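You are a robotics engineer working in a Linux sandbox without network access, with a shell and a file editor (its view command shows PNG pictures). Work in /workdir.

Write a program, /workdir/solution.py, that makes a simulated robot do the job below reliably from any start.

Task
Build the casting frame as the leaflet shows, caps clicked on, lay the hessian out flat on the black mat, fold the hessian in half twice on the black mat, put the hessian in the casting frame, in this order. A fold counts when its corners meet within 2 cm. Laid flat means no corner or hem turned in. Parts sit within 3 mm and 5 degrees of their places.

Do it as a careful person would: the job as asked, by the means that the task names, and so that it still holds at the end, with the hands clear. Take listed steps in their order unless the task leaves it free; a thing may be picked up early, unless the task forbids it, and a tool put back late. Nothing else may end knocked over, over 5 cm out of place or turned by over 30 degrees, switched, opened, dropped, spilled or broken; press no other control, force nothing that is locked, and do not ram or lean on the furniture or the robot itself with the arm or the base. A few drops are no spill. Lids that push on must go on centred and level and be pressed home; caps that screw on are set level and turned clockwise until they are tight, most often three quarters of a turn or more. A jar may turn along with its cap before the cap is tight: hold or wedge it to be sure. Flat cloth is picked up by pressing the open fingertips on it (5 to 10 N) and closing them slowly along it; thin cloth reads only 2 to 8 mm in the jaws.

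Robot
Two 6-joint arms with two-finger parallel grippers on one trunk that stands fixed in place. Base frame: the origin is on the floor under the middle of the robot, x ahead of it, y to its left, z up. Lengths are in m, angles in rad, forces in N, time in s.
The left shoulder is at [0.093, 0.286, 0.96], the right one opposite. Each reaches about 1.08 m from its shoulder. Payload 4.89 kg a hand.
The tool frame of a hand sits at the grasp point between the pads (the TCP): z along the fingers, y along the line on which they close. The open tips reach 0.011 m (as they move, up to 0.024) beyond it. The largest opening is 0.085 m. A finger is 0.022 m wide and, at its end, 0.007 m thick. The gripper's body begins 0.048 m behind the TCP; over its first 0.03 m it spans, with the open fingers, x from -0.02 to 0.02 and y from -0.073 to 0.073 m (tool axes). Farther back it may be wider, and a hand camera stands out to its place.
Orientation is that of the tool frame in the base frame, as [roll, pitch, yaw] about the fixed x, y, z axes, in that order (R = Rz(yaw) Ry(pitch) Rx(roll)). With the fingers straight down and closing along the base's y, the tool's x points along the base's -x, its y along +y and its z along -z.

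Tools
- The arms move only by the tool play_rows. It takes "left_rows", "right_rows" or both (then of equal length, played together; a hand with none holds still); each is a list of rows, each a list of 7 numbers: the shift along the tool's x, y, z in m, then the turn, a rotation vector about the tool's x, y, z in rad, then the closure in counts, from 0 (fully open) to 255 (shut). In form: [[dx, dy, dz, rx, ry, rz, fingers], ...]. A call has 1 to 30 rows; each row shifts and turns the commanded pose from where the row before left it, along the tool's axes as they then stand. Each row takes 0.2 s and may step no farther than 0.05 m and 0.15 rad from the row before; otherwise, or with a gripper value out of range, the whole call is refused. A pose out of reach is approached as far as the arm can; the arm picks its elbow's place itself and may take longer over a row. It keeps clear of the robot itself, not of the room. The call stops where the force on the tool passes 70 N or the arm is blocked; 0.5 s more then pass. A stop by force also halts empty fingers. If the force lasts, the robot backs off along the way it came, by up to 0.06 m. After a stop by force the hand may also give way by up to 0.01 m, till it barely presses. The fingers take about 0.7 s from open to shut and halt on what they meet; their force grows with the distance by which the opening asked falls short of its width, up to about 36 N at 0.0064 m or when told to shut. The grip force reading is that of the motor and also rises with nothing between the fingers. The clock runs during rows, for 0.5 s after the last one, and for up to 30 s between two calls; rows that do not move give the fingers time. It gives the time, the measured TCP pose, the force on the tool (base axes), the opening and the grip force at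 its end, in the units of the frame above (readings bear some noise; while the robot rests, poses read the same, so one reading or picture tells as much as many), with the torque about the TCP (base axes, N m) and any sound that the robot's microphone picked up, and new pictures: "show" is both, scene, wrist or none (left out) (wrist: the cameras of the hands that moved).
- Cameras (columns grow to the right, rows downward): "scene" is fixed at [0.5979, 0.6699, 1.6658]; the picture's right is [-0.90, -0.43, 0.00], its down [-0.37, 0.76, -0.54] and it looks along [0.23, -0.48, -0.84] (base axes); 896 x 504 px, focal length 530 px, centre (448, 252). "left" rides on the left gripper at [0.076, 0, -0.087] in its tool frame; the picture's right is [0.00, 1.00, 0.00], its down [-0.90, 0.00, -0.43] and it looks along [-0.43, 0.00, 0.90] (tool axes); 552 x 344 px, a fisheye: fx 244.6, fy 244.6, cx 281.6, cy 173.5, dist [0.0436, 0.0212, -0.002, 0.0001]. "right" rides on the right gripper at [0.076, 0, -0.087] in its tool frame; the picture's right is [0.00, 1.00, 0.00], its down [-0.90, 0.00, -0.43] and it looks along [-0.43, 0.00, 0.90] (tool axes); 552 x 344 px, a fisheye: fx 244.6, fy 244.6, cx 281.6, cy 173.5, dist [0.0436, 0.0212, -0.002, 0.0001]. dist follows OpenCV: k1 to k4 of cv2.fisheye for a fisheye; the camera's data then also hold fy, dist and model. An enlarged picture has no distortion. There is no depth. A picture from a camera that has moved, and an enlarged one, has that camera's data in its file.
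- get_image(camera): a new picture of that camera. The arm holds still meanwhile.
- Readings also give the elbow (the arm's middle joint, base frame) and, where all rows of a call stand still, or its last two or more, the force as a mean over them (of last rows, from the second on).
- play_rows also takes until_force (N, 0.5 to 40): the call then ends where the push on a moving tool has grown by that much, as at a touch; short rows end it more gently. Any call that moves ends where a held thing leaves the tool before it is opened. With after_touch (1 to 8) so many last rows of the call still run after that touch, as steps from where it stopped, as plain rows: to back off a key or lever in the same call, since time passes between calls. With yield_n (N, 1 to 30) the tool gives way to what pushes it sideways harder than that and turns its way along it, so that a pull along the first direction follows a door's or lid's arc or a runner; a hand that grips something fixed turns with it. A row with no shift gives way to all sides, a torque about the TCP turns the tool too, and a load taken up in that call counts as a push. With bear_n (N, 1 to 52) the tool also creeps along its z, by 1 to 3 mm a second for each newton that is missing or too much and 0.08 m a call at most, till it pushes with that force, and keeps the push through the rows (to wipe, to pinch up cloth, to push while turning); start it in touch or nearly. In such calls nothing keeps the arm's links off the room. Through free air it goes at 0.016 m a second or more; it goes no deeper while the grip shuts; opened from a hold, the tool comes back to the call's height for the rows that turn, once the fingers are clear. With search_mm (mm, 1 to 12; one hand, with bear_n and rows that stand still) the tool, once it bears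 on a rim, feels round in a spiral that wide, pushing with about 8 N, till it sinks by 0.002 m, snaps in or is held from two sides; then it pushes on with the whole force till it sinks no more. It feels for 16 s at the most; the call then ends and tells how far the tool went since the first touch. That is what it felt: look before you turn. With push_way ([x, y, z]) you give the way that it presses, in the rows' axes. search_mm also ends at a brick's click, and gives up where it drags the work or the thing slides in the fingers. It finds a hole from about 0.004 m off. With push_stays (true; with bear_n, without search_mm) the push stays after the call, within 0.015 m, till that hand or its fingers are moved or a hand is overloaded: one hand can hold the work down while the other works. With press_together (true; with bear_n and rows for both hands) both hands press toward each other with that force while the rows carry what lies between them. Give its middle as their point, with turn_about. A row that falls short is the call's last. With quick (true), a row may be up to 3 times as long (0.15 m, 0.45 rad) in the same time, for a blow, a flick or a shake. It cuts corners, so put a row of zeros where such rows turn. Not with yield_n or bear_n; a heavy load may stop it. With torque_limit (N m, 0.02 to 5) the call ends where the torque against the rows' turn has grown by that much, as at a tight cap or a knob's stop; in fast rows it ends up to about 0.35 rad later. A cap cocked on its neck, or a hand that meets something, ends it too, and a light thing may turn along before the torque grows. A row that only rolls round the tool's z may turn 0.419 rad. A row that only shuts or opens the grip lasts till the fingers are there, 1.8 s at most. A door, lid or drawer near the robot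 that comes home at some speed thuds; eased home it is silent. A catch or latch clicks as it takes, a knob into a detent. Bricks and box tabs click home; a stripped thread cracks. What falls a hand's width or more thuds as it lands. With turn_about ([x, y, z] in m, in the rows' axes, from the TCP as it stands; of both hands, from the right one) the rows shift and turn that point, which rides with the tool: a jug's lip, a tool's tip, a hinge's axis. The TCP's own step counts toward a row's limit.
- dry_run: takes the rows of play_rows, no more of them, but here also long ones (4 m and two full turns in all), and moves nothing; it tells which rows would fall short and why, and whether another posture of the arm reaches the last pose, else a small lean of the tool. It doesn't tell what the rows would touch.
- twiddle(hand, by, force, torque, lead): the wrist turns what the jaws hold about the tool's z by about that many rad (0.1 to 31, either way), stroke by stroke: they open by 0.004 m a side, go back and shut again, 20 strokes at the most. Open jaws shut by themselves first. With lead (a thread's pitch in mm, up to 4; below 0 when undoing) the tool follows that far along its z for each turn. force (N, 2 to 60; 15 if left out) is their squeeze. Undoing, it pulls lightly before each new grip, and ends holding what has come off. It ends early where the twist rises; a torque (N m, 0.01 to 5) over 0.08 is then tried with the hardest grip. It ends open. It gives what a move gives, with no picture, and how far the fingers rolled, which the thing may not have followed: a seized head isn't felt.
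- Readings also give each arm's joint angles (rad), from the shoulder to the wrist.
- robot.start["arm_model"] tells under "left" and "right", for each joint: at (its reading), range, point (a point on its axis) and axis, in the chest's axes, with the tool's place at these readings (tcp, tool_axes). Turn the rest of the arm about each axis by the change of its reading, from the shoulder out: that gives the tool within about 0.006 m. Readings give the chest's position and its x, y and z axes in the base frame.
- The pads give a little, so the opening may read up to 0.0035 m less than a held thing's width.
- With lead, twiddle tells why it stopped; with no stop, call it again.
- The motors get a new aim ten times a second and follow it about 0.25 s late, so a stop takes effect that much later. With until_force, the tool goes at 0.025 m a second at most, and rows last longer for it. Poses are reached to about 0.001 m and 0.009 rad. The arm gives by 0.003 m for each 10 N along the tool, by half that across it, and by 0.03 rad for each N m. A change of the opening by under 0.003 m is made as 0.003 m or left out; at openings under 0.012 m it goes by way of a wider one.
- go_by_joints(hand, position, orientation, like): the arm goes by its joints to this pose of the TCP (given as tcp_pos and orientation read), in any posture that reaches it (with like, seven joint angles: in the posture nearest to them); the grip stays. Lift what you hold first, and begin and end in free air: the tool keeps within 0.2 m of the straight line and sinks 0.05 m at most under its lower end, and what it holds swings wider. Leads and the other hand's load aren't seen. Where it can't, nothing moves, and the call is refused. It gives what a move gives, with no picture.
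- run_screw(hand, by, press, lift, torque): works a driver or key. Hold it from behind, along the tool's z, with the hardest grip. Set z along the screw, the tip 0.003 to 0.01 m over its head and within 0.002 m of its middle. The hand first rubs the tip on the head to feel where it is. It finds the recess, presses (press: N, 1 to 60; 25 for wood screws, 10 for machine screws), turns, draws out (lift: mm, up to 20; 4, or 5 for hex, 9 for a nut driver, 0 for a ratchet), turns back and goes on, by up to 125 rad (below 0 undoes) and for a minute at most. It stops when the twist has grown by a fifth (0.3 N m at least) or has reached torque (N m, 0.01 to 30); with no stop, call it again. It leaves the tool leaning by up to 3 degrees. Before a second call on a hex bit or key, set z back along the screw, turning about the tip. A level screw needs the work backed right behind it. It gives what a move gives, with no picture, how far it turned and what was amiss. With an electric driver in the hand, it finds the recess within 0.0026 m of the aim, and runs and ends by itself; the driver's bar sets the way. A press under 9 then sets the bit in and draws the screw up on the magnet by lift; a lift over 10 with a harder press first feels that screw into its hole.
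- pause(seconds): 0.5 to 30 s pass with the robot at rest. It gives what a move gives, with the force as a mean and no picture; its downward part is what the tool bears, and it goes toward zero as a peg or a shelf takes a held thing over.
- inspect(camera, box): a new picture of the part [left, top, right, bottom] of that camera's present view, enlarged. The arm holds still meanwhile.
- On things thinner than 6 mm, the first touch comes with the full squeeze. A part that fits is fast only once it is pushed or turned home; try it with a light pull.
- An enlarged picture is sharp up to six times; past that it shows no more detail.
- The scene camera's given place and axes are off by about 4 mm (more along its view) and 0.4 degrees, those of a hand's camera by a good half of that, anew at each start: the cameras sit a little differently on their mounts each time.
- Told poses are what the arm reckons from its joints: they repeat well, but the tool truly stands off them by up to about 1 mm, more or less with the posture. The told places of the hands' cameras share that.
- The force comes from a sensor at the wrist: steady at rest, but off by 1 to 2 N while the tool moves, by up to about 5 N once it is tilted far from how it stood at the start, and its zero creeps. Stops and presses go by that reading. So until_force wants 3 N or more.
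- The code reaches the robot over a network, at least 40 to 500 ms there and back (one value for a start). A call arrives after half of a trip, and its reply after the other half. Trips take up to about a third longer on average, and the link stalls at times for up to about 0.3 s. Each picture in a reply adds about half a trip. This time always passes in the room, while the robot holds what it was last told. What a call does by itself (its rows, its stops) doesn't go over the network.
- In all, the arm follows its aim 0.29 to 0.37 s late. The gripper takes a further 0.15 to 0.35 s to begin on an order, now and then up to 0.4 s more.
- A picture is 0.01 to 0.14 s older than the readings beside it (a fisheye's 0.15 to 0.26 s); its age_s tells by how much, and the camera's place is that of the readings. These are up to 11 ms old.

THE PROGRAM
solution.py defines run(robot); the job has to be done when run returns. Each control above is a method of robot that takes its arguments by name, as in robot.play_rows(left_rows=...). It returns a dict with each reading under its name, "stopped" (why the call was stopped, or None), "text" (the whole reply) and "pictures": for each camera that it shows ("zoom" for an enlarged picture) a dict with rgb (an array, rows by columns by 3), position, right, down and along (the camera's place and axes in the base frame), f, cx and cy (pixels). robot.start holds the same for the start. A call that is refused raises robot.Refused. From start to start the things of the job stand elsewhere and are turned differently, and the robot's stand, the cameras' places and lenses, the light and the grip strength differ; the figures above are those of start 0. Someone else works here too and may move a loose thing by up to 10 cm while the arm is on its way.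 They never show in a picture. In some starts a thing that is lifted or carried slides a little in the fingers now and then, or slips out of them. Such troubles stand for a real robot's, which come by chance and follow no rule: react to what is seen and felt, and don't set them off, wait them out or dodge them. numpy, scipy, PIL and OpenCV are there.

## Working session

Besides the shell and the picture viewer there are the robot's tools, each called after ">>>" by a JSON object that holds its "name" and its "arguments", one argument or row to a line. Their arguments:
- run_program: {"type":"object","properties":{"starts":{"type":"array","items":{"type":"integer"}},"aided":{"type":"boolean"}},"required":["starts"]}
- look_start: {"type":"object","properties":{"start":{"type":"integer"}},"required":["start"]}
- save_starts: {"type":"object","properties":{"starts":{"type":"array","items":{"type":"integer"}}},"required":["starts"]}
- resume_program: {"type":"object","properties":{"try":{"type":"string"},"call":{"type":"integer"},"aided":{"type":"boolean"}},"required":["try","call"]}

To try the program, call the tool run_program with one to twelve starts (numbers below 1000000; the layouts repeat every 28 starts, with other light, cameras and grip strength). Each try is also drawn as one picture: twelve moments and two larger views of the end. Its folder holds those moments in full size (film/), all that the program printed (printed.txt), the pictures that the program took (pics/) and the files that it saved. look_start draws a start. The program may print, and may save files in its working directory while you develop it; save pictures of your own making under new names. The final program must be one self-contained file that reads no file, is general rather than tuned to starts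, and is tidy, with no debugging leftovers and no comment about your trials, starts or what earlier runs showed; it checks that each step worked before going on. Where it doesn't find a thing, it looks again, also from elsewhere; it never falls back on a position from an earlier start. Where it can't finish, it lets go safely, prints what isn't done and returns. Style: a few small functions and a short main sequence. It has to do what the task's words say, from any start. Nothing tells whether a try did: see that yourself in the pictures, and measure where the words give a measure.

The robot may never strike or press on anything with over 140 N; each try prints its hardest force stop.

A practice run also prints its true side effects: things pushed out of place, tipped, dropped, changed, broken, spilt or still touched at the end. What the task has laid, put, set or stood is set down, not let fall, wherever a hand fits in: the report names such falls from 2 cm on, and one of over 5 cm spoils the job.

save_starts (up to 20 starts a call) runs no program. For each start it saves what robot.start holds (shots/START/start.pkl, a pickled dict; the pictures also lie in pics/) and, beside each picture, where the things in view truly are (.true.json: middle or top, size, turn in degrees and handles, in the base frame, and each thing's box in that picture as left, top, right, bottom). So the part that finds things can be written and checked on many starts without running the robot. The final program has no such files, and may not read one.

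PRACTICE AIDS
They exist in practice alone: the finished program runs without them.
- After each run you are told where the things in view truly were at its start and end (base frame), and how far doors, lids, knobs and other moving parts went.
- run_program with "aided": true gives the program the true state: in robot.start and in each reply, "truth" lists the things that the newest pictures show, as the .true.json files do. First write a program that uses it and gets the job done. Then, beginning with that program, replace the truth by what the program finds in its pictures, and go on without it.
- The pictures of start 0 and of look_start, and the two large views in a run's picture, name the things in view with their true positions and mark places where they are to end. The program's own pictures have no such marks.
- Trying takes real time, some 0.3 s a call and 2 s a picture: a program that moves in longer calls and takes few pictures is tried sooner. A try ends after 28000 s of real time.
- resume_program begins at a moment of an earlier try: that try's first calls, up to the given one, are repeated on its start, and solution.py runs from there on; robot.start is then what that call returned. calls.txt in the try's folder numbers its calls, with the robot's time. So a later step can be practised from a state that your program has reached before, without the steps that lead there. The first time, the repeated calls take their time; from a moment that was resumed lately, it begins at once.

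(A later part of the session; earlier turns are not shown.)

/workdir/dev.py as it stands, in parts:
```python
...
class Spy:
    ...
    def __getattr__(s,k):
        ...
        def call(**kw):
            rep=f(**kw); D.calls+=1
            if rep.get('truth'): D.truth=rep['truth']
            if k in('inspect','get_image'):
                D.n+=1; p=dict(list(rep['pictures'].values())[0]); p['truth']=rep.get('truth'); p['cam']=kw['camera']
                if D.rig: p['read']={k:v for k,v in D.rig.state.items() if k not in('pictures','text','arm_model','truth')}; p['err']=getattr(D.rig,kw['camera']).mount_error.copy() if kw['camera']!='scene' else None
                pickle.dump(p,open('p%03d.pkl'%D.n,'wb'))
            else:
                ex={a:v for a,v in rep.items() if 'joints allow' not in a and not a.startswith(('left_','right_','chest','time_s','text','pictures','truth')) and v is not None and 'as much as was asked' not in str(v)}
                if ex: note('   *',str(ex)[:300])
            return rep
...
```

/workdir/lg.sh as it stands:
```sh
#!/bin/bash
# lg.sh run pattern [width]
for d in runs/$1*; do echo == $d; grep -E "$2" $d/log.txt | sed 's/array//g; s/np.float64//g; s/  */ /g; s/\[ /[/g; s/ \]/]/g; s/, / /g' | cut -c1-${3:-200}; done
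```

>>> {"name": "run_program", "arguments": {
  "starts": [56,57,58,59,60,61,62,63,64,65,66,67],
  "aided": true
}}

```text
start 56: the program ran to its end; ended at 364 s after 190 calls; force stops 0; side effects: none; picture: runs/076_start56/film.png
truly, at the start (base frame, m): long fence middle [0.94, 0.295, 0.758], turned -88.0 degrees; short fence middle [0.992, 0.01, 0.758], turned -90.0 degrees; long fence middle [1.006, 0.27, 0.758], turned -85.0 degrees; short fence middle [1.041, 0.014, 0.758], turned -89.0 degrees; pin cap middle [0.69, 0.499, 0.749], turned 3.0 degrees; pin cap middle [0.764, 0.481, 0.749], turned -34.0 degrees; pin cap middle [0.719, 0.451, 0.749], turned 1.0 degrees; pin cap middle [0.882, 0.496, 0.749], turned -22.0 degrees; hessian middle [0.782, -0.016, 0.759], its own corners [[0.764, 0.093, 0.743], [0.796, -0.004, 0.743], [0.867, -0.114, 0.743], [0.679, -0.031, 0.743]], 35% lying open; black mat top [0.785, -0.015, 0.742], turned -90.0 degrees; casting frame top [0.77, 0.305, 0.761], turned -90.0 degrees; red peg middle [0.79, -0.26, 0.748], turned -95.0 degrees
truly, at the end (base frame, m): long fence middle [0.771, 0.211, 0.776], turned 0.0 degrees; short fence middle [0.661, 0.306, 0.776], turned -90.0 degrees; long fence middle [0.771, 0.398, 0.776], turned 0.0 degrees; short fence middle [0.878, 0.305, 0.776], turned -90.0 degrees; pin cap middle [0.878, 0.212, 0.803], turned 3.0 degrees; pin cap middle [0.662, 0.212, 0.803], turned -30.0 degrees; pin cap middle [0.878, 0.398, 0.803], turned 1.0 degrees; pin cap middle [0.662, 0.398, 0.803], turned -22.0 degrees; hessian middle [0.782, -0.016, 0.759], its own corners [[0.764, 0.093, 0.743], [0.796, -0.004, 0.743], [0.867, -0.114, 0.743], [0.679, -0.031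, 0.743]], 35% lying open; black mat top [0.785, -0.015, 0.742], turned -90.0 degrees; casting frame top [0.77, 0.305, 0.761], turned -90.0 degrees; red peg middle [0.79, -0.26, 0.748], turned -95.0 degrees; yellow peg middle [0.85, -0.26, 0.748], turned -86.0 degrees; grey t-shirt middle [0.894, -0.53, 0.742], its own corners (two of the hem, then the upper outer ends) [[0.634, -0.712, 0.742], [0.634, -0.348, 0.743], [1.021, -0.255, 0.743], [1.021, -0.805, 0.743]], the middle of its top edge [1.118, -0.53, 0.742], 100% lying open; casting frame leaflet middle [1.173, 0.317, 0.873], turned -89.0 degrees

start 57: the program ran to its end; ended at 310 s after 135 calls; force stops 1, the hardest at 97 N; side effects: none; picture: runs/076_start57/film.png
truly, at the start (base frame, m): long fence middle [0.947, 0.317, 0.758], turned -89.0 degrees; short fence middle [0.977, 0.056, 0.758], turned -92.0 degrees; long fence middle [1.003, 0.32, 0.758], turned -91.0 degrees; short fence middle [1.025, 0.028, 0.758], turned -92.0 degrees; pin cap middle [0.654, 0.462, 0.749], turned 1.0 degrees; pin cap middle [0.71, 0.489, 0.749], turned 7.0 degrees; pin cap middle [0.808, 0.453, 0.749], turned 16.0 degrees; pin cap middle [0.947, 0.47, 0.749], turned -6.0 degrees; hessian middle [0.782, -0.016, 0.759], its own corners [[0.764, 0.093, 0.743], [0.796, -0.004, 0.743], [0.867, -0.114, 0.743], [0.679, -0.031, 0.743]], 35% lying open; black mat top [0.785, -0.015, 0.742], turned -90.0 degrees; casting frame top [0.77, 0.305, 0.761], turned -90.0 degrees; red peg middle [0.79, -0.26, 0.748], turned -95.0 degrees
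truly, at the end (base frame, m): long fence middle [0.769, 0.212, 0.776], turned 0.0 degrees; short fence middle [0.662, 0.305, 0.776], turned -90.0 degrees; long fence middle [0.769, 0.399, 0.776], turned 0.0 degrees; short fence middle [0.894, 0.304, 0.776], turned -100.0 degrees; pin cap middle [0.654, 0.462, 0.749], turned 1.0 degrees; pin cap middle [0.71, 0.489, 0.749], turned 7.0 degrees; pin cap middle [0.808, 0.453, 0.749], turned 16.0 degrees; pin cap middle [0.947, 0.47, 0.749], turned -6.0 degrees; hessian middle [0.782, -0.016, 0.759], its own corners [[0.764, 0.093, 0.743], [0.796, -0.004, 0.743], [0.867, -0.114, 0.743], [0.679, -0.031, 0.743]], 35% lying open; black mat top [0.785, -0.015, 0.742], turned -90.0 degrees; casting frame top [0.77, 0.305, 0.761], turned -90.0 degrees; casting frame leaflet middle [1.161, 0.234, 0.873], turned -88.0 degrees; red peg middle [0.79, -0.26, 0.748], turned -95.0 degrees; yellow peg middle [0.85, -0.26, 0.748], turned -86.0 degrees; grey t-shirt middle [0.894, -0.53, 0.742], its own corners (two of the hem, then the upper outer ends) [[0.634, -0.712, 0.742], [0.634, -0.348, 0.743], [1.021, -0.255, 0.743], [1.021, -0.805, 0.743]], the middle of its top edge [1.118, -0.53, 0.742], 100% lying open

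start 58: the program ran to its end; ended at 121 s after 52 calls; force stops 0; side effects: none; picture: runs/076_start58/film.png
truly, at the start (base frame, m): long fence middle [0.936, 0.335, 0.758], turned -96.0 degrees; short fence middle [0.979, 0.015, 0.758], turned -86.0 degrees; long fence middle [1.018, 0.332, 0.758], turned -93.0 degrees; short fence middle [1.033, 0.025, 0.758], turned -94.0 degrees; pin cap middle [0.642, 0.46, 0.749], turned -31.0 degrees; pin cap middle [0.733, 0.477, 0.749], turned 5.0 degrees; pin cap middle [0.804, 0.496, 0.749], turned 8.0 degrees; pin cap middle [0.852, 0.492, 0.749], turned -10.0 degrees; hessian middle [0.782, -0.016, 0.759], its own corners [[0.764, 0.093, 0.743], [0.796, -0.004, 0.743], [0.867, -0.114, 0.743], [0.679, -0.031, 0.743]], 35% lying open; black mat top [0.785, -0.015, 0.742], turned -90.0 degrees; casting frame top [0.77, 0.305, 0.761], turned -90.0 degrees
truly, at the end (base frame, m): long fence middle [0.771, 0.211, 0.776], turned 0.0 degrees; short fence middle [0.979, 0.015, 0.758], turned -86.0 degrees; long fence middle [1.051, 0.329, 0.749], turned -90.0 degrees; short fence middle [1.033, 0.025, 0.758], turned -94.0 degrees; pin cap middle [0.642, 0.46, 0.749], turned -31.0 degrees; pin cap middle [0.733, 0.477, 0.749], turned 5.0 degrees; pin cap middle [0.804, 0.496, 0.749], turned 8.0 degrees; pin cap middle [0.852, 0.492, 0.749], turned -10.0 degrees; hessian middle [0.782, -0.016, 0.759], its own corners [[0.764, 0.093, 0.743], [0.796, -0.004, 0.743], [0.867, -0.114, 0.743], [0.679, -0.031, 0.743]], 35% lying open; black mat top [0.785, -0.015, 0.742], turned -90.0 degrees; casting frame top [0.77, 0.305, 0.761], turned -90.0 degrees; red peg middle [0.79, -0.26, 0.748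], turned -95.0 degrees; yellow peg middle [0.85, -0.26, 0.748], turned -86.0 degrees; grey t-shirt middle [0.894, -0.53, 0.742], its own corners (two of the hem, then the upper outer ends) [[0.634, -0.712, 0.742], [0.634, -0.348, 0.743], [1.021, -0.255, 0.743], [1.021, -0.805, 0.743]], the middle of its top edge [1.118, -0.53, 0.742], 100% lying open; casting frame leaflet middle [1.17, 0.149, 0.873], turned -90.0 degrees

start 59: the program ran to its end; ended at 351 s after 190 calls; force stops 0; side effects: none; picture: runs/076_start59/film.png
truly, at the start (base frame, m): long fence middle [0.944, 0.293, 0.759], turned -92.0 degrees; short fence middle [0.984, 0.016, 0.758], turned -93.0 degrees; long fence middle [1.025, 0.327, 0.758], turned -75.0 degrees; short fence middle [1.044, 0.019, 0.758], turned -88.0 degrees; pin cap middle [0.723, 0.47, 0.749], turned 18.0 degrees; pin cap middle [0.687, 0.496, 0.749], turned 1.0 degrees; pin cap middle [0.924, 0.457, 0.749], turned 5.0 degrees; pin cap middle [0.872, 0.49, 0.749], turned 31.0 degrees; hessian middle [0.782, -0.016, 0.759], its own corners [[0.764, 0.093, 0.743], [0.796, -0.004, 0.743], [0.867, -0.114, 0.743], [0.679, -0.031, 0.743]], 35% lying open; black mat top [0.785, -0.015, 0.742], turned -90.0 degrees; casting frame top [0.77, 0.305, 0.761], turned -90.0 degrees; red peg middle [0.79, -0.26, 0.748], turned -95.0 degrees
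truly, at the end (base frame, m): long fence middle [0.771, 0.211, 0.776], turned 0.0 degrees; short fence middle [0.661, 0.306, 0.776], turned -90.0 degrees; long fence middle [0.77, 0.399, 0.776], turned 0.0 degrees; short fence middle [0.879, 0.304, 0.776], turned -90.0 degrees; pin cap middle [0.878, 0.398, 0.803], turned 21.0 degrees; pin cap middle [0.878, 0.212, 0.803], turned -6.0 degrees; pin cap middle [0.662, 0.398, 0.803], turned 7.0 degrees; pin cap middle [0.662, 0.212, 0.803], turned 29.0 degrees; hessian middle [0.782, -0.016, 0.759], its own corners [[0.764, 0.093, 0.743], [0.796, -0.004, 0.743], [0.867, -0.114, 0.743], [0.679, -0.031, 0.743]], 35% lying open; black mat top [0.785, -0.015, 0.742], turned -90.0 degrees; casting frame top [0.77, 0.305, 0.761], turned -90.0 degrees; red peg middle [0.79, -0.26, 0.748], turned -95.0 degrees; yellow peg middle [0.85, -0.26, 0.748], turned -86.0 degrees; grey t-shirt middle [0.894, -0.53, 0.742], its own corners (two of the hem, then the upper outer ends) [[0.634, -0.712, 0.742], [0.634, -0.348, 0.743], [1.021, -0.255, 0.743], [1.021, -0.805, 0.743]], the middle of its top edge [1.118, -0.53, 0.742], 100% lying open

start 60: the program ran to its end; ended at 483 s after 261 calls; force stops 0; side effects: none; picture: runs/076_start60/film.png
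truly, at the start (base frame, m): long fence middle [0.937, 0.266, 0.759], turned -89.0 degrees; short fence middle [0.994, 0.053, 0.758], turned -89.0 degrees; long fence middle [1.011, 0.34, 0.758], turned -80.0 degrees; short fence middle [1.046, 0.035, 0.758], turned -92.0 degrees; pin cap middle [0.717, 0.454, 0.749], turned 26.0 degrees; pin cap middle [0.734, 0.499, 0.749], turned -10.0 degrees; pin cap middle [0.688, 0.491, 0.749], turned -3.0 degrees; pin cap middle [0.872, 0.452, 0.749], turned 25.0 degrees; hessian middle [0.782, -0.016, 0.759], its own corners [[0.764, 0.093, 0.743], [0.796, -0.004, 0.743], [0.867, -0.114, 0.743], [0.679, -0.031, 0.743]], 35% lying open; black mat top [0.785, -0.015, 0.742], turned -90.0 degrees; casting frame top [0.77, 0.305, 0.761], turned -90.0 degrees; red peg middle [0.79, -0.26, 0.748], turned -95.0 degrees; yellow peg middle [0.85, -0.26, 0.748], turned -86.0 degrees
truly, at the end (base frame, m): long fence middle [0.771, 0.212, 0.776], turned 0.0 degrees; short fence middle [0.662, 0.305, 0.776], turned -90.0 degrees; long fence middle [0.77, 0.399, 0.776], turned 0.0 degrees; short fence middle [0.878, 0.304, 0.776], turned -90.0 degrees; pin cap middle [0.662, 0.212, 0.803], turned 26.0 degrees; pin cap middle [0.878, 0.398, 0.803], turned -11.0 degrees; pin cap middle [0.878, 0.212, 0.803], turned -3.0 degrees; pin cap middle [0.662, 0.398, 0.803], turned 24.0 degrees; hessian middle [0.782, -0.016, 0.759], its own corners [[0.764, 0.093, 0.743], [0.796, -0.004, 0.743], [0.867, -0.114, 0.743], [0.679, -0.031, 0.743]], 35% lying open; black mat top [0.785, -0.015, 0.742], turned -90.0 degrees; casting frame top [0.77, 0.305, 0.761], turned -90.0 degrees; red peg middle [0.79, -0.26, 0.748], turned -95.0 degrees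; yellow peg middle [0.85, -0.26, 0.748], turned -86.0 degrees; grey t-shirt middle [0.894, -0.53, 0.742], its own corners (two of the hem, then the upper outer ends) [[0.634, -0.712, 0.742], [0.634, -0.348, 0.743], [1.021, -0.255, 0.743], [1.021, -0.805, 0.743]], the middle of its top edge [1.118, -0.53, 0.742], 100% lying open; casting frame leaflet middle [1.172, 0.227, 0.873], turned -90.0 degrees

start 61: the program ran to its end; ended at 440 s after 237 calls; force stops 0; side effects: none; picture: runs/076_start61/film.png
truly, at the start (base frame, m): long fence middle [0.934, 0.347, 0.758], turned -86.0 degrees; short fence middle [0.987, 0.051, 0.758], turned -88.0 degrees; long fence middle [0.993, 0.315, 0.758], turned -97.0 degrees; short fence middle [1.03, 0.02, 0.758], turned -90.0 degrees; pin cap middle [0.646, 0.475, 0.749], turned -5.0 degrees; pin cap middle [0.774, 0.486, 0.749], turned -21.0 degrees; pin cap middle [0.706, 0.49, 0.749], turned 7.0 degrees; pin cap middle [0.828, 0.503, 0.749], turned -2.0 degrees; hessian middle [0.782, -0.016, 0.759], its own corners [[0.764, 0.093, 0.743], [0.796, -0.004, 0.743], [0.867, -0.114, 0.743], [0.679, -0.031, 0.743]], 35% lying open; black mat top [0.785, -0.015, 0.742], turned -90.0 degrees; casting frame top [0.77, 0.305, 0.761], turned -90.0 degrees; red peg middle [0.79, -0.26, 0.748], turned -95.0 degrees
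truly, at the end (base frame, m): long fence middle [0.77, 0.211, 0.776], turned 0.0 degrees; short fence middle [0.661, 0.306, 0.776], turned -90.0 degrees; long fence middle [0.77, 0.398, 0.776], turned 0.0 degrees; short fence middle [0.879, 0.304, 0.776], turned -90.0 degrees; pin cap middle [0.878, 0.212, 0.803], turned -6.0 degrees; pin cap middle [0.662, 0.398, 0.803], turned -20.0 degrees; pin cap middle [0.878, 0.398, 0.803], turned 9.0 degrees; pin cap middle [0.662, 0.212, 0.803], turned -10.0 degrees; hessian middle [0.782, -0.016, 0.759], its own corners [[0.764, 0.093, 0.743], [0.796, -0.004, 0.743], [0.867, -0.114, 0.743], [0.679, -0.031, 0.743]], 35% lying open; black mat top [0.785, -0.015, 0.742], turned -90.0 degrees; casting frame top [0.77, 0.305, 0.761], turned -90.0 degrees; red peg middle [0.79, -0.26, 0.748], turned -95.0 degrees; yellow peg middle [0.85, -0.26, 0.748], turned -86.0 degrees; grey t-shirt middle [0.894, -0.53, 0.742], its own corners (two of the hem, then the upper outer ends) [[0.634, -0.712, 0.742], [0.634, -0.348, 0.743], [1.021, -0.255, 0.743], [1.021, -0.805, 0.743]], the middle of its top edge [1.118, -0.53, 0.742], 100% lying open; casting frame leaflet middle [1.161, 0.216, 0.873], turned -87.0 degrees

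start 62: the program ran to its end; ended at 407 s after 193 calls; force stops 0; side effects: none; picture: runs/076_start62/film.png
truly, at the start (base frame, m): long fence middle [0.948, 0.293, 0.759], turned -88.0 degrees; short fence middle [0.981, 0.041, 0.758], turned -92.0 degrees; long fence middle [1.025, 0.312, 0.758], turned -103.0 degrees; short fence middle [1.03, 0.056, 0.758], turned -93.0 degrees; pin cap middle [0.62, 0.449, 0.749], turned 13.0 degrees; pin cap middle [0.749, 0.456, 0.749], turned -32.0 degrees; pin cap middle [0.746, 0.497, 0.749], turned 23.0 degrees; pin cap middle [0.942, 0.473, 0.749], turned 10.0 degrees; hessian middle [0.782, -0.016, 0.759], its own corners [[0.764, 0.093, 0.743], [0.796, -0.004, 0.743], [0.867, -0.114, 0.743], [0.679, -0.031, 0.743]], 35% lying open; black mat top [0.785, -0.015, 0.742], turned -90.0 degrees; casting frame top [0.77, 0.305, 0.761], turned -90.0 degrees; red peg middle [0.79, -0.26, 0.748], turned -95.0 degrees
truly, at the end (base frame, m): long fence middle [0.77, 0.211, 0.776], turned 0.0 degrees; short fence middle [0.661, 0.304, 0.776], turned -90.0 degrees; long fence middle [0.769, 0.398, 0.776], turned 0.0 degrees; short fence middle [0.878, 0.306, 0.776], turned -90.0 degrees; pin cap middle [0.878, 0.212, 0.803], turned 13.0 degrees; pin cap middle [0.662, 0.212, 0.803], turned -30.0 degrees; pin cap middle [0.878, 0.398, 0.803], turned 24.0 degrees; pin cap middle [0.662, 0.398, 0.803], turned 21.0 degrees; hessian middle [0.782, -0.016, 0.759], its own corners [[0.764, 0.093, 0.743], [0.796, -0.004, 0.743], [0.867, -0.114, 0.743], [0.679, -0.031, 0.743]], 35% lying open; black mat top [0.785, -0.015, 0.742], turned -90.0 degrees; casting frame top [0.77, 0.305, 0.761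], turned -90.0 degrees; red peg middle [0.79, -0.26, 0.748], turned -95.0 degrees; yellow peg middle [0.85, -0.26, 0.748], turned -86.0 degrees; grey t-shirt middle [0.894, -0.53, 0.742], its own corners (two of the hem, then the upper outer ends) [[0.634, -0.712, 0.742], [0.634, -0.348, 0.743], [1.021, -0.255, 0.743], [1.021, -0.805, 0.743]], the middle of its top edge [1.118, -0.53, 0.742], 100% lying open; casting frame leaflet middle [1.188, 0.237, 0.873], turned -88.0 degrees

start 63: the program ran to its end; ended at 332 s after 163 calls; force stops 0; side effects: none; picture: runs/076_start63/film.png
truly, at the start (base frame, m): long fence middle [0.943, 0.278, 0.759], turned -85.0 degrees; short fence middle [0.982, 0.015, 0.758], turned -92.0 degrees; long fence middle [0.998, 0.296, 0.758], turned -86.0 degrees; short fence middle [1.03, 0.02, 0.758], turned -90.0 degrees; pin cap middle [0.642, 0.486, 0.749], turned -10.0 degrees; pin cap middle [0.697, 0.462, 0.749], turned -15.0 degrees; pin cap middle [0.921, 0.476, 0.749], turned 12.0 degrees; pin cap middle [0.74, 0.494, 0.749], turned -4.0 degrees; hessian middle [0.782, -0.016, 0.759], its own corners [[0.764, 0.093, 0.743], [0.796, -0.004, 0.743], [0.867, -0.114, 0.743], [0.679, -0.031, 0.743]], 35% lying open; black mat top [0.785, -0.015, 0.742], turned -90.0 degrees; casting frame top [0.77, 0.305, 0.761], turned -90.0 degrees; red peg middle [0.79, -0.26, 0.748], turned -95.0 degrees; yellow peg middle [0.85, -0.26, 0.748], turned -86.0 degrees
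truly, at the end (base frame, m): long fence middle [0.769, 0.212, 0.776], turned 0.0 degrees; short fence middle [0.662, 0.305, 0.776], turned -90.0 degrees; long fence middle [0.77, 0.399, 0.776], turned 0.0 degrees; short fence middle [0.878, 0.305, 0.787], turned -90.0 degrees; pin cap middle [0.642, 0.486, 0.749], turned -10.0 degrees; pin cap middle [0.697, 0.462, 0.749], turned -15.0 degrees; pin cap middle [0.921, 0.476, 0.749], turned 12.0 degrees; pin cap middle [0.74, 0.494, 0.749], turned -4.0 degrees; hessian middle [0.782, -0.016, 0.759], its own corners [[0.764, 0.093, 0.743], [0.796, -0.004, 0.743], [0.867, -0.114, 0.743], [0.679, -0.031, 0.743]], 35% lying open; black mat top [0.785, -0.015, 0.742], turned -90.0 degrees; casting frame top [0.77, 0.305, 0.761], turned -90.0 degrees; red peg middle [0.79, -0.26, 0.748], turned -95.0 degrees; yellow peg middle [0.85, -0.26, 0.748], turned -86.0 degrees; grey t-shirt middle [0.894, -0.53, 0.742], its own corners (two of the hem, then the upper outer ends) [[0.634, -0.712, 0.742], [0.634, -0.348, 0.743], [1.021, -0.255, 0.743], [1.021, -0.805, 0.743]], the middle of its top edge [1.118, -0.53, 0.742], 100% lying open; casting frame leaflet middle [1.155, 0.324, 0.873], turned -89.0 degrees

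start 64: the program ran to its end; ended at 688 s after 316 calls; force stops 0; side effects: none; picture: runs/076_start64/film.png
truly, at the start (base frame, m): long fence middle [0.953, 0.33, 0.758], turned -88.0 degrees; short fence middle [0.985, 0.023, 0.758], turned -88.0 degrees; long fence middle [1.026, 0.291, 0.758], turned -91.0 degrees; short fence middle [1.03, 0.02, 0.758], turned -90.0 degrees; pin cap middle [0.656, 0.474, 0.749], turned -30.0 degrees; pin cap middle [0.733, 0.471, 0.749], turned -27.0 degrees; pin cap middle [0.806, 0.451, 0.749], turned 3.0 degrees; pin cap middle [0.921, 0.483, 0.749], turned -10.0 degrees; hessian middle [0.782, -0.016, 0.759], its own corners [[0.764, 0.093, 0.743], [0.796, -0.004, 0.743], [0.867, -0.114, 0.743], [0.679, -0.031, 0.743]], 35% lying open; black mat top [0.785, -0.015, 0.742], turned -90.0 degrees; casting frame top [0.77, 0.305, 0.761], turned -90.0 degrees; red peg middle [0.79, -0.26, 0.748], turned -95.0 degrees
truly, at the end (base frame, m): long fence middle [0.771, 0.212, 0.776], turned 0.0 degrees; short fence middle [0.656, 0.305, 0.786], turned -86.0 degrees; long fence middle [0.77, 0.398, 0.776], turned 0.0 degrees; short fence middle [0.931, 0.309, 0.758], turned -90.0 degrees; pin cap middle [0.656, 0.474, 0.749], turned -30.0 degrees; pin cap middle [0.733, 0.471, 0.749], turned -27.0 degrees; pin cap middle [0.806, 0.451, 0.749], turned 3.0 degrees; pin cap middle [0.921, 0.483, 0.749], turned -10.0 degrees; hessian middle [0.782, -0.016, 0.759], its own corners [[0.764, 0.093, 0.743], [0.796, -0.004, 0.743], [0.867, -0.114, 0.743], [0.679, -0.031, 0.743]], 35% lying open; black mat top [0.785, -0.015, 0.742], turned -90.0 degrees; casting frame top [0.77, 0.305, 0.761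], turned -90.0 degrees; casting frame leaflet middle [1.165, 0.171, 0.873], turned -94.0 degrees; red peg middle [0.79, -0.26, 0.748], turned -95.0 degrees; yellow peg middle [0.85, -0.26, 0.748], turned -86.0 degrees; grey t-shirt middle [0.894, -0.53, 0.742], its own corners (two of the hem, then the upper outer ends) [[0.634, -0.712, 0.742], [0.634, -0.348, 0.743], [1.021, -0.255, 0.743], [1.021, -0.805, 0.743]], the middle of its top edge [1.118, -0.53, 0.742], 100% lying open

start 65: the program ran to its end; ended at 649 s after 302 calls; force stops 0; side effects: none; picture: runs/076_start65/film.png
truly, at the start (base frame, m): long fence middle [0.958, 0.301, 0.758], turned -90.0 degrees; short fence middle [0.987, 0.039, 0.758], turned -95.0 degrees; long fence middle [0.993, 0.302, 0.758], turned -90.0 degrees; short fence middle [1.03, 0.02, 0.758], turned -90.0 degrees; pin cap middle [0.662, 0.451, 0.749], turned 19.0 degrees; pin cap middle [0.716, 0.491, 0.749], turned 28.0 degrees; pin cap middle [0.801, 0.481, 0.749], turned -32.0 degrees; pin cap middle [0.843, 0.459, 0.749], turned 21.0 degrees; hessian middle [0.782, -0.016, 0.759], its own corners [[0.764, 0.093, 0.743], [0.796, -0.004, 0.743], [0.867, -0.114, 0.743], [0.679, -0.031, 0.743]], 35% lying open; black mat top [0.785, -0.015, 0.742], turned -90.0 degrees; casting frame top [0.77, 0.305, 0.761], turned -90.0 degrees
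truly, at the end (base frame, m): long fence middle [0.771, 0.212, 0.776], turned 0.0 degrees; short fence middle [0.655, 0.305, 0.786], turned -86.0 degrees; long fence middle [0.77, 0.399, 0.776], turned 0.0 degrees; short fence middle [0.953, 0.31, 0.758], turned -94.0 degrees; pin cap middle [0.662, 0.451, 0.749], turned 19.0 degrees; pin cap middle [0.716, 0.491, 0.749], turned 28.0 degrees; pin cap middle [0.801, 0.481, 0.749], turned -32.0 degrees; pin cap middle [0.843, 0.459, 0.749], turned 21.0 degrees; hessian middle [0.782, -0.016, 0.759], its own corners [[0.764, 0.093, 0.743], [0.796, -0.004, 0.743], [0.867, -0.114, 0.743], [0.679, -0.031, 0.743]], 35% lying open; black mat top [0.785, -0.015, 0.742], turned -90.0 degrees; casting frame top [0.77, 0.305, 0.761], turned -90.0 degrees; casting frame leaflet middle [1.163, 0.156, 0.873], turned -93.0 degrees; red peg middle [0.79, -0.26, 0.748], turned -95.0 degrees; yellow peg middle [0.85, -0.26, 0.748], turned -86.0 degrees; grey t-shirt middle [0.894, -0.53, 0.742], its own corners (two of the hem, then the upper outer ends) [[0.634, -0.712, 0.742], [0.634, -0.348, 0.743], [1.021, -0.255, 0.743], [1.021, -0.805, 0.743]], the middle of its top edge [1.118, -0.53, 0.742], 100% lying open

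start 66: the program ran to its end; ended at 190 s after 101 calls; force stops 0; side effects: none; picture: runs/076_start66/film.png
truly, at the start (base frame, m): long fence middle [0.953, 0.342, 0.758], turned -88.0 degrees; short fence middle [0.98, 0.02, 0.758], turned -90.0 degrees; long fence middle [1.017, 0.282, 0.758], turned -96.0 degrees; short fence middle [1.03, 0.02, 0.758], turned -90.0 degrees; pin cap middle [0.634, 0.468, 0.749], turned 38.0 degrees; pin cap middle [0.753, 0.497, 0.749], turned 8.0 degrees; pin cap middle [0.811, 0.475, 0.749], turned 1.0 degrees; pin cap middle [0.893, 0.449, 0.749], turned -10.0 degrees; hessian middle [0.782, -0.016, 0.759], its own corners [[0.764, 0.093, 0.743], [0.796, -0.004, 0.743], [0.867, -0.114, 0.743], [0.679, -0.031, 0.743]], 35% lying open; black mat top [0.785, -0.015, 0.742], turned -90.0 degrees; casting frame top [0.77, 0.305, 0.761], turned -90.0 degrees; red peg middle [0.79, -0.26, 0.748], turned -95.0 degrees; yellow peg middle [0.85, -0.26, 0.748], turned -86.0 degrees
truly, at the end (base frame, m): long fence middle [0.77, 0.212, 0.776], turned 0.0 degrees; short fence middle [0.962, 0.065, 0.75], turned -87.0 degrees; long fence middle [0.77, 0.399, 0.776], turned 0.0 degrees; short fence middle [0.662, 0.305, 0.776], turned -90.0 degrees; pin cap middle [0.634, 0.468, 0.749], turned 38.0 degrees; pin cap middle [0.753, 0.497, 0.749], turned 8.0 degrees; pin cap middle [0.811, 0.475, 0.749], turned 1.0 degrees; pin cap middle [0.893, 0.449, 0.749], turned -10.0 degrees; hessian middle [0.782, -0.016, 0.759], its own corners [[0.764, 0.093, 0.743], [0.796, -0.004, 0.743], [0.867, -0.114, 0.743], [0.679, -0.031, 0.743]], 35% lying open; black mat top [0.785, -0.015, 0.742], turned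 -90.0 degrees; casting frame top [0.77, 0.305, 0.761], turned -90.0 degrees; red peg middle [0.79, -0.26, 0.748], turned -95.0 degrees; yellow peg middle [0.85, -0.26, 0.748], turned -86.0 degrees; grey t-shirt middle [0.894, -0.53, 0.742], its own corners (two of the hem, then the upper outer ends) [[0.634, -0.712, 0.742], [0.634, -0.348, 0.743], [1.021, -0.255, 0.743], [1.021, -0.805, 0.743]], the middle of its top edge [1.118, -0.53, 0.742], 100% lying open; casting frame leaflet middle [1.165, 0.12, 0.873], turned -87.0 degrees

start 67: the program ran to its end; ended at 400 s after 189 calls; force stops 0; side effects: none; picture: runs/076_start67/film.png
truly, at the start (base frame, m): long fence middle [0.939, 0.339, 0.758], turned -89.0 degrees; short fence middle [0.977, 0.027, 0.758], turned -90.0 degrees; long fence middle [1.011, 0.31, 0.758], turned -96.0 degrees; short fence middle [1.012, 0.051, 0.758], turned -90.0 degrees; pin cap middle [0.71, 0.507, 0.749], turned -17.0 degrees; pin cap middle [0.674, 0.468, 0.749], turned -26.0 degrees; pin cap middle [0.76, 0.472, 0.749], turned 24.0 degrees; pin cap middle [0.869, 0.5, 0.749], turned 18.0 degrees; hessian middle [0.782, -0.016, 0.759], its own corners [[0.764, 0.093, 0.743], [0.796, -0.004, 0.743], [0.867, -0.114, 0.743], [0.679, -0.031, 0.743]], 35% lying open; black mat top [0.785, -0.015, 0.742], turned -90.0 degrees; casting frame top [0.77, 0.305, 0.761], turned -90.0 degrees; red peg middle [0.79, -0.26, 0.748], turned -95.0 degrees
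truly, at the end (base frame, m): long fence middle [0.771, 0.212, 0.776], turned 0.0 degrees; short fence middle [0.662, 0.306, 0.776], turned -90.0 degrees; long fence middle [0.771, 0.398, 0.776], turned 0.0 degrees; short fence middle [0.879, 0.304, 0.776], turned -90.0 degrees; pin cap middle [0.878, 0.398, 0.803], turned -21.0 degrees; pin cap middle [0.878, 0.212, 0.803], turned -25.0 degrees; pin cap middle [0.662, 0.212, 0.803], turned 24.0 degrees; pin cap middle [0.662, 0.398, 0.803], turned 19.0 degrees; hessian middle [0.782, -0.016, 0.759], its own corners [[0.764, 0.093, 0.743], [0.796, -0.004, 0.743], [0.867, -0.114, 0.743], [0.679, -0.031, 0.743]], 35% lying open; black mat top [0.785, -0.015, 0.742], turned -90.0 degrees; casting frame top [0.77, 0.305, 0.761], turned -90.0 degrees; red peg middle [0.79, -0.26, 0.748], turned -95.0 degrees; yellow peg middle [0.85, -0.26, 0.748], turned -86.0 degrees; grey t-shirt middle [0.894, -0.53, 0.742], its own corners (two of the hem, then the upper outer ends) [[0.634, -0.712, 0.742], [0.634, -0.348, 0.743], [1.021, -0.255, 0.743], [1.021, -0.805, 0.743]], the middle of its top edge [1.118, -0.53, 0.742], 100% lying open
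```

```bash
cd /workdir; cat > lf.sh <<'E'
#!/bin/bash
./lg.sh $1 "$2" 400 | sed -E 's/T\[[^]]*\]//g; s/^\[([0-9]*) (p[0-9]*) [0-9]*s\]/\1 \2/' | cut -c1-${3:-170}
E
chmod +x lf.sh; ./lf.sh 076_start57 . | tail -n +18; ./lf.sh 076_start58 . | tail -n +6;  ./lf.sh 076_start66 . | tail -n +16
```

```text
59 p16 gripped L[0.9729 0.0745 0.7783][-92.5 16.1 -0.8] F[0.1 -0.5 -0.1]  w=0.018
62 p17 in hand [0.1732 -1.0109 8.2816] [0.1516 0.4147 0. 1.3164 0. 1.0452] 0.0180 [([0.661 0.306 0.851] 0) ([1.025 0.028 0.758] 0)]
67 p17 down L[0.6617 0.3235 0.7953][-90.3 0.2 0.1] F[-0.4 -0.4 1.9]  w=0.018 [0.6607 0.3236 0.7962 -90.0507]
71 p18 placed [0.1132 -0.0113 -0.0041] [1.1796 0.7751 1.1418 1.5527 0.5914 0.6068] [([0.661 0.305 0.776] 0) ([1.025 0.028 0.758] 0)]
75 p20 fence [1.0237 0.0295 -92.1763] [1.0185 0.0889 0.7792 -92.2225 27.9789 -1.0859] 0.0353
78 p20 gripped L[1.0184 0.0898 0.7814][-92.1 28. -1.1] F[-0.8 -0.8 3.4]  w=0.018
81 p21 in hand [3.0388 -0.0394 -10.2419] [0.0817 0.0482 0. 0.7589 0. 2.3653] 0.0180 [([0.661 0.305 0.776] 0) ([0.879 0.304 0.845] 0)]
86 p21 down L[0.8778 0.3694 0.835][-90. -0. 0.3] F[0.2 -0.4 -0.7]  w=0.018 [0.8782 0.3692 0.7962 -90.0507]
87 p21 jiggled L[0.8785 0.3677 0.8134][-90. 0.3 -0.3] F[-0.2 -2.5 -0.1]  w=0.018
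88 p21 down L[0.8779 0.3678 0.7997][-90.2 -0. -0.3] F[-1.7 -4.2 1.0]  w=0.018 [0.8782 0.3692 0.7962 -90.0507]
89 p21 jiggled L[0.8784 0.3679 0.7997][-90.1 0.1 -0.2] F[0.6 -9.8 3.7]  w=0.018
90 p21 down L[0.8784 0.3678 0.7997][-90.1 0.1 -0.2] F[-0.4 -1.9 1.4]  w=0.018 [0.8782 0.3692 0.7962 -90.0507]
91 p21 jiggled L[0.8785 0.3677 0.7998][-90. 0.1 -0.3] F[-1.6 -5.6 4.1]  w=0.018
92 p21 down L[0.8782 0.3677 0.7998][-90. 0.2 -0.3] F[0.0 -3.8 1.2]  w=0.018 [0.8782 0.3692 0.7962 -90.0507]
93 p21 jiggled L[0.8786 0.3677 0.7997][-90.1 -0.3 -0.2] F[-0.5 -8.1 4.3]  w=0.018
94 p21 down L[0.8785 0.3677 0.7996][-90.1 0. -0.1] F[-2.1 -4.2 0.8]  w=0.018 [0.8782 0.3692 0.7962 -90.0507]
96 p21 * {'stopped': 'stopped in row 6 (left hand): the force on the tool passed its limit at 97 N (the readings are from after the stop); the commanded pose is now the m
97 p21 * {'stops so far': '1 the hardest at 97 N'}
97 p21 set down L[0.9097 0.2938 0.8656][-96.3 4.4 3.7] F[-12.3 4.2 0.3]  w=0.0247
98 p21 * {'stops so far': '1 the hardest at 97 N'}
99 p21 * {'stops so far': '1 the hardest at 97 N'}
100 p21 * {'stops so far': '1 the hardest at 97 N'}
102 p22 * {'stops so far': '1 the hardest at 97 N'}
104 p23 * {'stops so far': '1 the hardest at 97 N'}
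106 p24 * {'stops so far': '1 the hardest at 97 N'}
108 p25 * {'stops so far': '1 the hardest at 97 N'}
110 p26 * {'stops so far': '1 the hardest at 97 N'}
112 p27 * {'stops so far': '1 the hardest at 97 N'}
114 p28 * {'stops so far': '1 the hardest at 97 N'}
116 p29 * {'stops so far': '1 the hardest at 97 N'}
118 p30 * {'stops so far': '1 the hardest at 97 N'}
120 p31 * {'stops so far': '1 the hardest at 97 N'}
122 p32 * {'stops so far': '1 the hardest at 97 N'}
124 p33 * {'stops so far': '1 the hardest at 97 N'}
126 p34 * {'stops so far': '1 the hardest at 97 N'}
128 p35 * {'stops so far': '1 the hardest at 97 N'}
130 p36 * {'stops so far': '1 the hardest at 97 N'}
132 p37 * {'stops so far': '1 the hardest at 97 N'}
134 p38 * {'stops so far': '1 the hardest at 97 N'}
135 p39 FAIL Stuck('a short fence would not go on its pins') rame) ~~~~~~~~~~~^^^^^^^^^^^^^^^^^^^^^^^^^^^^^^^^^^^^^^^^^^^^^^^^^^^^^^^^^^^^^^^^^^^^^^^^^^^^^^^^^^^^^^^^^^^^
28 p9 down L[0.7395 0.2116 0.7978][-0.1 0.3 0.2] F[-0.2 0.2 1.1]  w=0.018 [0.7401 0.211 0.7963 -0.0138]
32 p10 placed [-0.504 -0.129 0.1654] [1.0373 0.6976 0.4736 0.4135 0.2232 0.3021] [([0.771 0.211 0.776] 0) ([1.018 0.332 0.758] 0)]
36 p12 fence [1.0169 0.3314 -92.6628] [1.0146 0.3633 0.7781 -92.5511 9.9901 -0.4451] 0.0298
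39 p12 gripped L[1.015 0.3635 0.7786][-92.8 11. -0.6] F[0.1 -0.4 0.4]  w=0.018
40 p12 * {'stopped': 'stopped in row 3 (left hand): the held thing left the tool; the commanded pose is now the measured one' 'stopped in row 3 (left hand)': 'the held th
42 p13 in hand [1.2207 1.2288 -18.3969] [0.3735 0.2032 0. 1.0714 0. 0.1508] 0.0000 [([0.771 0.211 0.776] 0) ([1.051 0.329 0.749] 90)]
42 p13 LOST [{'name': 'long fence' 'centre': [0.771 0.211 0.776] 'size': [0.248 0.018 0.036] 'yaw': 0.0 'tilt': 0 'foot_top_z': [0.758 0.794]} {'name': 'long fence' 'cent
52 p18 FAIL Stuck('no long fence is to be seen') e) File "/workdir/core.py" line 439 in take_fence fence = min(search(hand loose kind.name) key=lambda f: f[0]) ~~~~~~^^^^
57 p16 * {'stopped': 'stopped in row 3 (left hand): the held thing left the tool; the commanded pose is now the measured one' 'stopped in row 3 (left hand)': 'the held th
59 p17 in hand [3.6936 -1.7911 -16.0696] [0.232 0.3542 0. 0.9703 0. 0.1354] 0.0000 [([0.962 0.065 0.75] 94) ([1.031 0.02 0.758] 0)]
59 p17 LOST [{'name': 'short fence' 'centre': [0.962 0.065 0.75] 'size': [0.218 0.018 0.036] 'yaw': -87.0 'tilt': 94 'foot_top_z': [0.74 0.76]} {'name': 'short fence' 'ce
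63 p19 fence [1.0318 0.0214 -89.2485] [1.0213 0.0801 0.7792 -89.3414 30.998 0.3563] 0.0359
66 p19 gripped L[1.0223 0.0809 0.7795][-89.2 30.7 0.3] F[-0.7 0.5 -0.1]  w=0.018
70 p19 set down L[0.9393 0.3662 0.7803][-90.2 0.1 0.2] F[-1.2 -0.4 0.6]  w=0.018
76 p21 fence [0.9405 0.3061 -90.2698] [0.9398 0.3223 0.7777 -90.478 0. -0.] 0.0260
79 p21 gripped L[0.9407 0.3227 0.7771][-90.3 -0.1 0.1] F[-0.8 0.1 0.0]  w=0.018
82 p22 in hand [-0.3268 1.0931 0.2331] [0.2326 0.4501 0. 1.2665 0. 1.0764] 0.0180 [([0.962 0.065 0.75] 94) ([0.662 0.305 0.851] 0)]
87 p22 down L[0.662 0.322 0.7952][-90.3 -0.1 0.4] F[-0.3 -0.8 1.3]  w=0.018 [0.6619 0.3227 0.7962 -89.9979]
91 p23 placed [1.4815 -0.7612 -0.5021] [1.3654 0.7324 1.2933 1.1901 0.5479 0.6777] [([0.962 0.065 0.75] 94) ([0.662 0.305 0.776] 0)]
101 p28 FAIL Stuck('no short fence is to be seen') ) File "/workdir/core.py" line 439 in take_fence fence = min(search(hand loose kind.name) key=lambda f: f[0]) ~~~~~~^^^
```

```bash
cd /workdir; sed -i "s/and not a.startswith(('left_'/and not a.startswith(('stops so','stopped in','left_'/" dev.py; for s in 63 64 65; do ./lf.sh 076_start$s . 150 | grep -v jiggled | tail -n +17 | head -24; done
```

```text
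70 p18 placed [1.8435 -0.0495 0.0409] [1.6874 0.861 1.2523 1.3134 0.5571 0.6162] [([0.662 0.305 0.776] 0) ([1.03 0.02 0.758] 0)]
74 p20 fence [1.0294 0.0202 -89.9292] [1.0199 0.0809 0.7797 -90.0263 31. -0.0143] 0.0359
77 p20 * {'stopped': 'stopped in row 4 (left hand): the held thing left the tool; the commanded pose is now the measured one' 'stopped in row 4 (left 
77 p20 gripped L[1.0208 0.0798 0.7807][-89.8 31.2 -0.] F[1.2 0.9 1.4]  w=0.018
81 p20 set down L[0.9392 0.3643 0.7824][-89.9 0.4 0.] F[0.7 -0.6 0.6]  w=0.018
87 p22 fence [0.9394 0.3042 -89.7634] [0.9383 0.321 0.7781 -89.8545 0. 0.] 0.0260
90 p22 gripped L[0.9394 0.3207 0.7782][-89.8 0.3 0.] F[0.6 -1.1 0.3]  w=0.018
93 p23 in hand [-0.4418 0.1607 -8.0525] [0.4436 0.2548 0. 1.1722 0. 1.4751] 0.0180 [([0.662 0.305 0.776] 0) ([0.88 0.305 0.851] 0)]
98 p23 down L[0.8786 0.3217 0.8052][-90. 0.2 -0.5] F[-0.2 -0.7 1.2]  w=0.018 [0.8791 0.3218 0.7966 -89.9873]
100 p23 down L[0.8787 0.3216 0.805][-90. -0.1 -0.1] F[-1.0 -0.9 0.5]  w=0.018 [0.8791 0.3218 0.7966 -89.9873]
102 p23 down L[0.8787 0.3215 0.8049][-90. -0. 0.2] F[-3.0 -2.7 1.0]  w=0.018 [0.8791 0.3218 0.7966 -89.9873]
104 p23 down L[0.8787 0.3215 0.8047][-90. 0.1 0.] F[-2.5 -2.6 1.5]  w=0.018 [0.8791 0.3218 0.7966 -89.9873]
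106 p23 down L[0.8788 0.3216 0.8043][-90. -0.1 -0.1] F[-2.8 -3.3 0.8]  w=0.018 [0.8791 0.3218 0.7966 -89.9873]
107 p23 * {'stopped': 'stopped in row 2 (left hand): the held thing left the tool; the commanded pose is now the measured one' 'stopped in row 2 (left
109 p23 set down L[0.9399 0.3209 0.7639][-89.6 0.4 0.] F[0.4 -1.3 1.0]  w=0.0
163 p49 FAIL Stuck('no short fence is to be seen') ) File "/workdir/core.py" line 439 in take_fence fence = min(search(hand loose kind.name) key=lambd
68 p17 down L[0.6606 0.3248 0.8072][-89.9 0.1 -0.6] F[3.1 -1.5 0.4]  w=0.018 [0.6593 0.3242 0.7953 -89.8658]
70 p17 down L[0.6606 0.3246 0.807][-89.9 0.1 -0.3] F[0.9 -0.6 1.1]  w=0.018 [0.6593 0.3242 0.7953 -89.8658]
72 p17 down L[0.6605 0.3245 0.8069][-89.9 0.4 -0.1] F[0.3 -0.8 0.7]  w=0.018 [0.6593 0.3242 0.7953 -89.8658]
74 p17 down L[0.6605 0.3243 0.8067][-89.8 0.1 0.4] F[3.6 0.3 1.0]  w=0.018 [0.6593 0.3242 0.7953 -89.8658]
75 p17 * {'stopped': 'stopped in row 2 (left hand): the held thing left the tool; the commanded pose is now the measured one' 'stopped in row 2 (left 
77 p17 set down L[0.9767 0.0439 0.7622][-87.4 21.3 0.9] F[-0.6 -1.4 1.5]  w=0.0
83 p19 fence [1.0279 0.0225 -89.7594] [1.0182 0.0822 0.7783 -89.6867 29.9996 0.164] 0.0357
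86 p19 gripped L[1.019 0.0824 0.7829][-90. 30.2 0.1] F[-2.1 0.1 4.7]  w=0.018
90 p19 set down L[0.9363 0.3669 0.7855][-90.1 -0.2 0.2] F[-0.9 -0.3 2.0]  w=0.018
96 p21 fence [0.9349 0.3063 -90.1522] [0.9336 0.3226 0.7768 -90.155 0. -0.] 0.0260
99 p21 gripped L[0.9346 0.3232 0.7768][-90.1 -0.2 0.] F[-0.4 0.0 0.3]  w=0.018
102 p22 in hand [1.0227 -1.5594 3.8903] [0.2063 0.4856 0. 1.2712 0. 0.9337] 0.0180 [([0.658 0.305 0.792] 8) ([0.659 0.305 0.847] 3)]
107 p22 down L[0.6606 0.3236 0.8361][-89.7 -0. 0.2] F[-2.1 -0.4 2.7]  w=0.018 [0.6593 0.3242 0.7953 -89.8658]
109 p22 down L[0.6598 0.3239 0.8364][-89.8 0.6 0.] F[0.4 -0.1 2.2]  w=0.018 [0.6593 0.3242 0.7953 -89.8658]
111 p22 down L[0.6599 0.3248 0.8366][-89.8 -0.4 -0.2] F[-0.2 -1.1 1.5]  w=0.018 [0.6593 0.3242 0.7953 -89.8658]
113 p22 down L[0.6587 0.3238 0.8365][-90.3 0.1 -0.1] F[-0.1 -0.7 1.1]  w=0.018 [0.6593 0.3242 0.7953 -89.8658]
115 p22 down L[0.6593 0.3243 0.8367][-89.6 0. 0.] F[0.8 -0.6 1.2]  w=0.018 [0.6593 0.3242 0.7953 -89.8658]
118 p22 set down L[0.9349 0.324 0.7653][-90.1 -0.2 -0.6] F[0.1 1.1 4.4]  w=0.018
124 p24 fence [0.9341 0.3076 -90.0901] [0.9331 0.3249 0.7768 -90.1622 0. -0.] 0.0260
127 p24 gripped L[0.9342 0.3247 0.777][-89.9 -0.1 -0.] F[-0.4 -0.3 1.3]  w=0.018
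130 p25 in hand [0.2599 -1.3266 5.8376] [0.2073 0.4388 0. 1.2521 0. 0.8462] 0.0180 [([0.657 0.305 0.791] 9) ([0.66 0.305 0.85] 0)]
135 p25 down L[0.6568 0.3236 0.8314][-89.8 -0.8 0.2] F[0.0 -1.0 1.4]  w=0.018 [0.6594 0.3234 0.7953 -89.8658]
137 p25 down L[0.6587 0.3223 0.8313][-89.8 0.1 0.2] F[0.2 -0.6 1.8]  w=0.018 [0.6594 0.3234 0.7953 -89.8658]
139 p25 down L[0.6593 0.324 0.8315][-89.8 -0.2 -0.] F[-0.3 -1.2 0.9]  w=0.018 [0.6594 0.3234 0.7953 -89.8658]
68 p17 down L[0.66 0.3217 0.8191][-89.5 0.3 0.7] F[0.2 -0.2 0.6]  w=0.018 [0.6597 0.3213 0.7958 -89.6707]
70 p17 down L[0.6609 0.3221 0.8108][-89.9 0.1 0.1] F[3.4 3.6 -2.5]  w=0.018 [0.6597 0.3213 0.7958 -89.6707]
72 p17 down L[0.6608 0.3221 0.8106][-89.7 0.2 0.1] F[0.5 0.6 1.7]  w=0.018 [0.6597 0.3213 0.7958 -89.6707]
74 p17 down L[0.6612 0.322 0.8105][-89.9 0. 0.2] F[0.5 -0.1 1.7]  w=0.018 [0.6597 0.3213 0.7958 -89.6707]
76 p17 down L[0.6608 0.322 0.8104][-89.6 0.2 0.2] F[3.2 3.6 0.3]  w=0.018 [0.6597 0.3213 0.7958 -89.6707]
77 p17 * {'stopped': 'stopped in row 2 (left hand): the held thing left the tool; the commanded pose is now the measured one' 'stopped in row 2 (left 
79 p17 set down L[0.9815 0.0561 0.7636][-94.5 19.8 -1.7] F[0.2 0.5 2.3]  w=0.0
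97 p25 fence [1.0288 0.0209 -89.518] [1.0203 0.0806 0.7788 -89.6881 30.9995 0.1688] 0.0359
100 p25 gripped L[1.0189 0.0809 0.7812][-89.6 30.9 0.1] F[-0.3 1.1 3.2]  w=0.018
104 p25 set down L[0.9355 0.366 0.7829][-89.8 0. 0.] F[0.2 -0.4 1.2]  w=0.018
110 p27 fence [0.9349 0.3055 -89.2189] [0.933 0.3216 0.7773 -89.313 0. 0.] 0.0260
113 p27 gripped L[0.9349 0.3228 0.7783][-89.2 -0.1 -0.2] F[-0.3 -0.5 2.4]  w=0.018
116 p28 in hand [1.8755 -1.4661 1.7515] [0.2214 0.4458 0. 1.4167 0. 1.0139] 0.0180 [([0.658 0.305 0.792] 8) ([0.66 0.303 0.842] 5)]
121 p28 down L[0.6607 0.3237 0.8366][-89.5 0.3 0.] F[-0.9 -0.7 1.6]  w=0.018 [0.6597 0.3236 0.7958 -89.6707]
123 p28 down L[0.6603 0.3237 0.8369][-89.6 0.5 -0.2] F[0.7 -1.5 1.3]  w=0.018 [0.6597 0.3236 0.7958 -89.6707]
125 p28 down L[0.6598 0.3231 0.8371][-90. 0.2 -0.2] F[0.4 -1.6 1.5]  w=0.018 [0.6597 0.3236 0.7958 -89.6707]
127 p28 down L[0.6602 0.3236 0.8371][-89.5 -0.4 -0.2] F[0.3 -0.6 1.1]  w=0.018 [0.6597 0.3236 0.7958 -89.6707]
129 p28 down L[0.6594 0.3234 0.8371][-89.7 0.2 0.2] F[0.6 -0.7 0.8]  w=0.018 [0.6597 0.3236 0.7958 -89.6707]
131 p28 * {'stopped': 'stopped in row 13 (left hand): the held thing left the tool; the commanded pose is now the measured one' 'stopped in row 13 (le
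132 p28 set down L[0.9353 0.3224 0.7997][-89.2 -0. -0.2] F[0.5 0.0 0.8]  w=0.0
138 p30 fence [0.9555 0.3066 -94.7581] [0.9557 0.3234 0.7773 -94.8039 0. -0.] 0.0260
141 p30 gripped L[0.9566 0.3236 0.7773][-94.9 0.2 0.2] F[0.6 0.2 0.0]  w=0.018
144 p31 in hand [0.515 -1.8589 3.5746] [0.2308 0.445 0. 1.4026 0. 0.8499] 0.0180 [([0.658 0.305 0.791] 9) ([0.66 0.303 0.85] 1)]
149 p31 down L[0.6616 0.3224 0.8362][-89.7 -0.1 0.2] F[-1.8 -0.7 2.0]  w=0.018 [0.6597 0.3223 0.7958 -89.6707]
```

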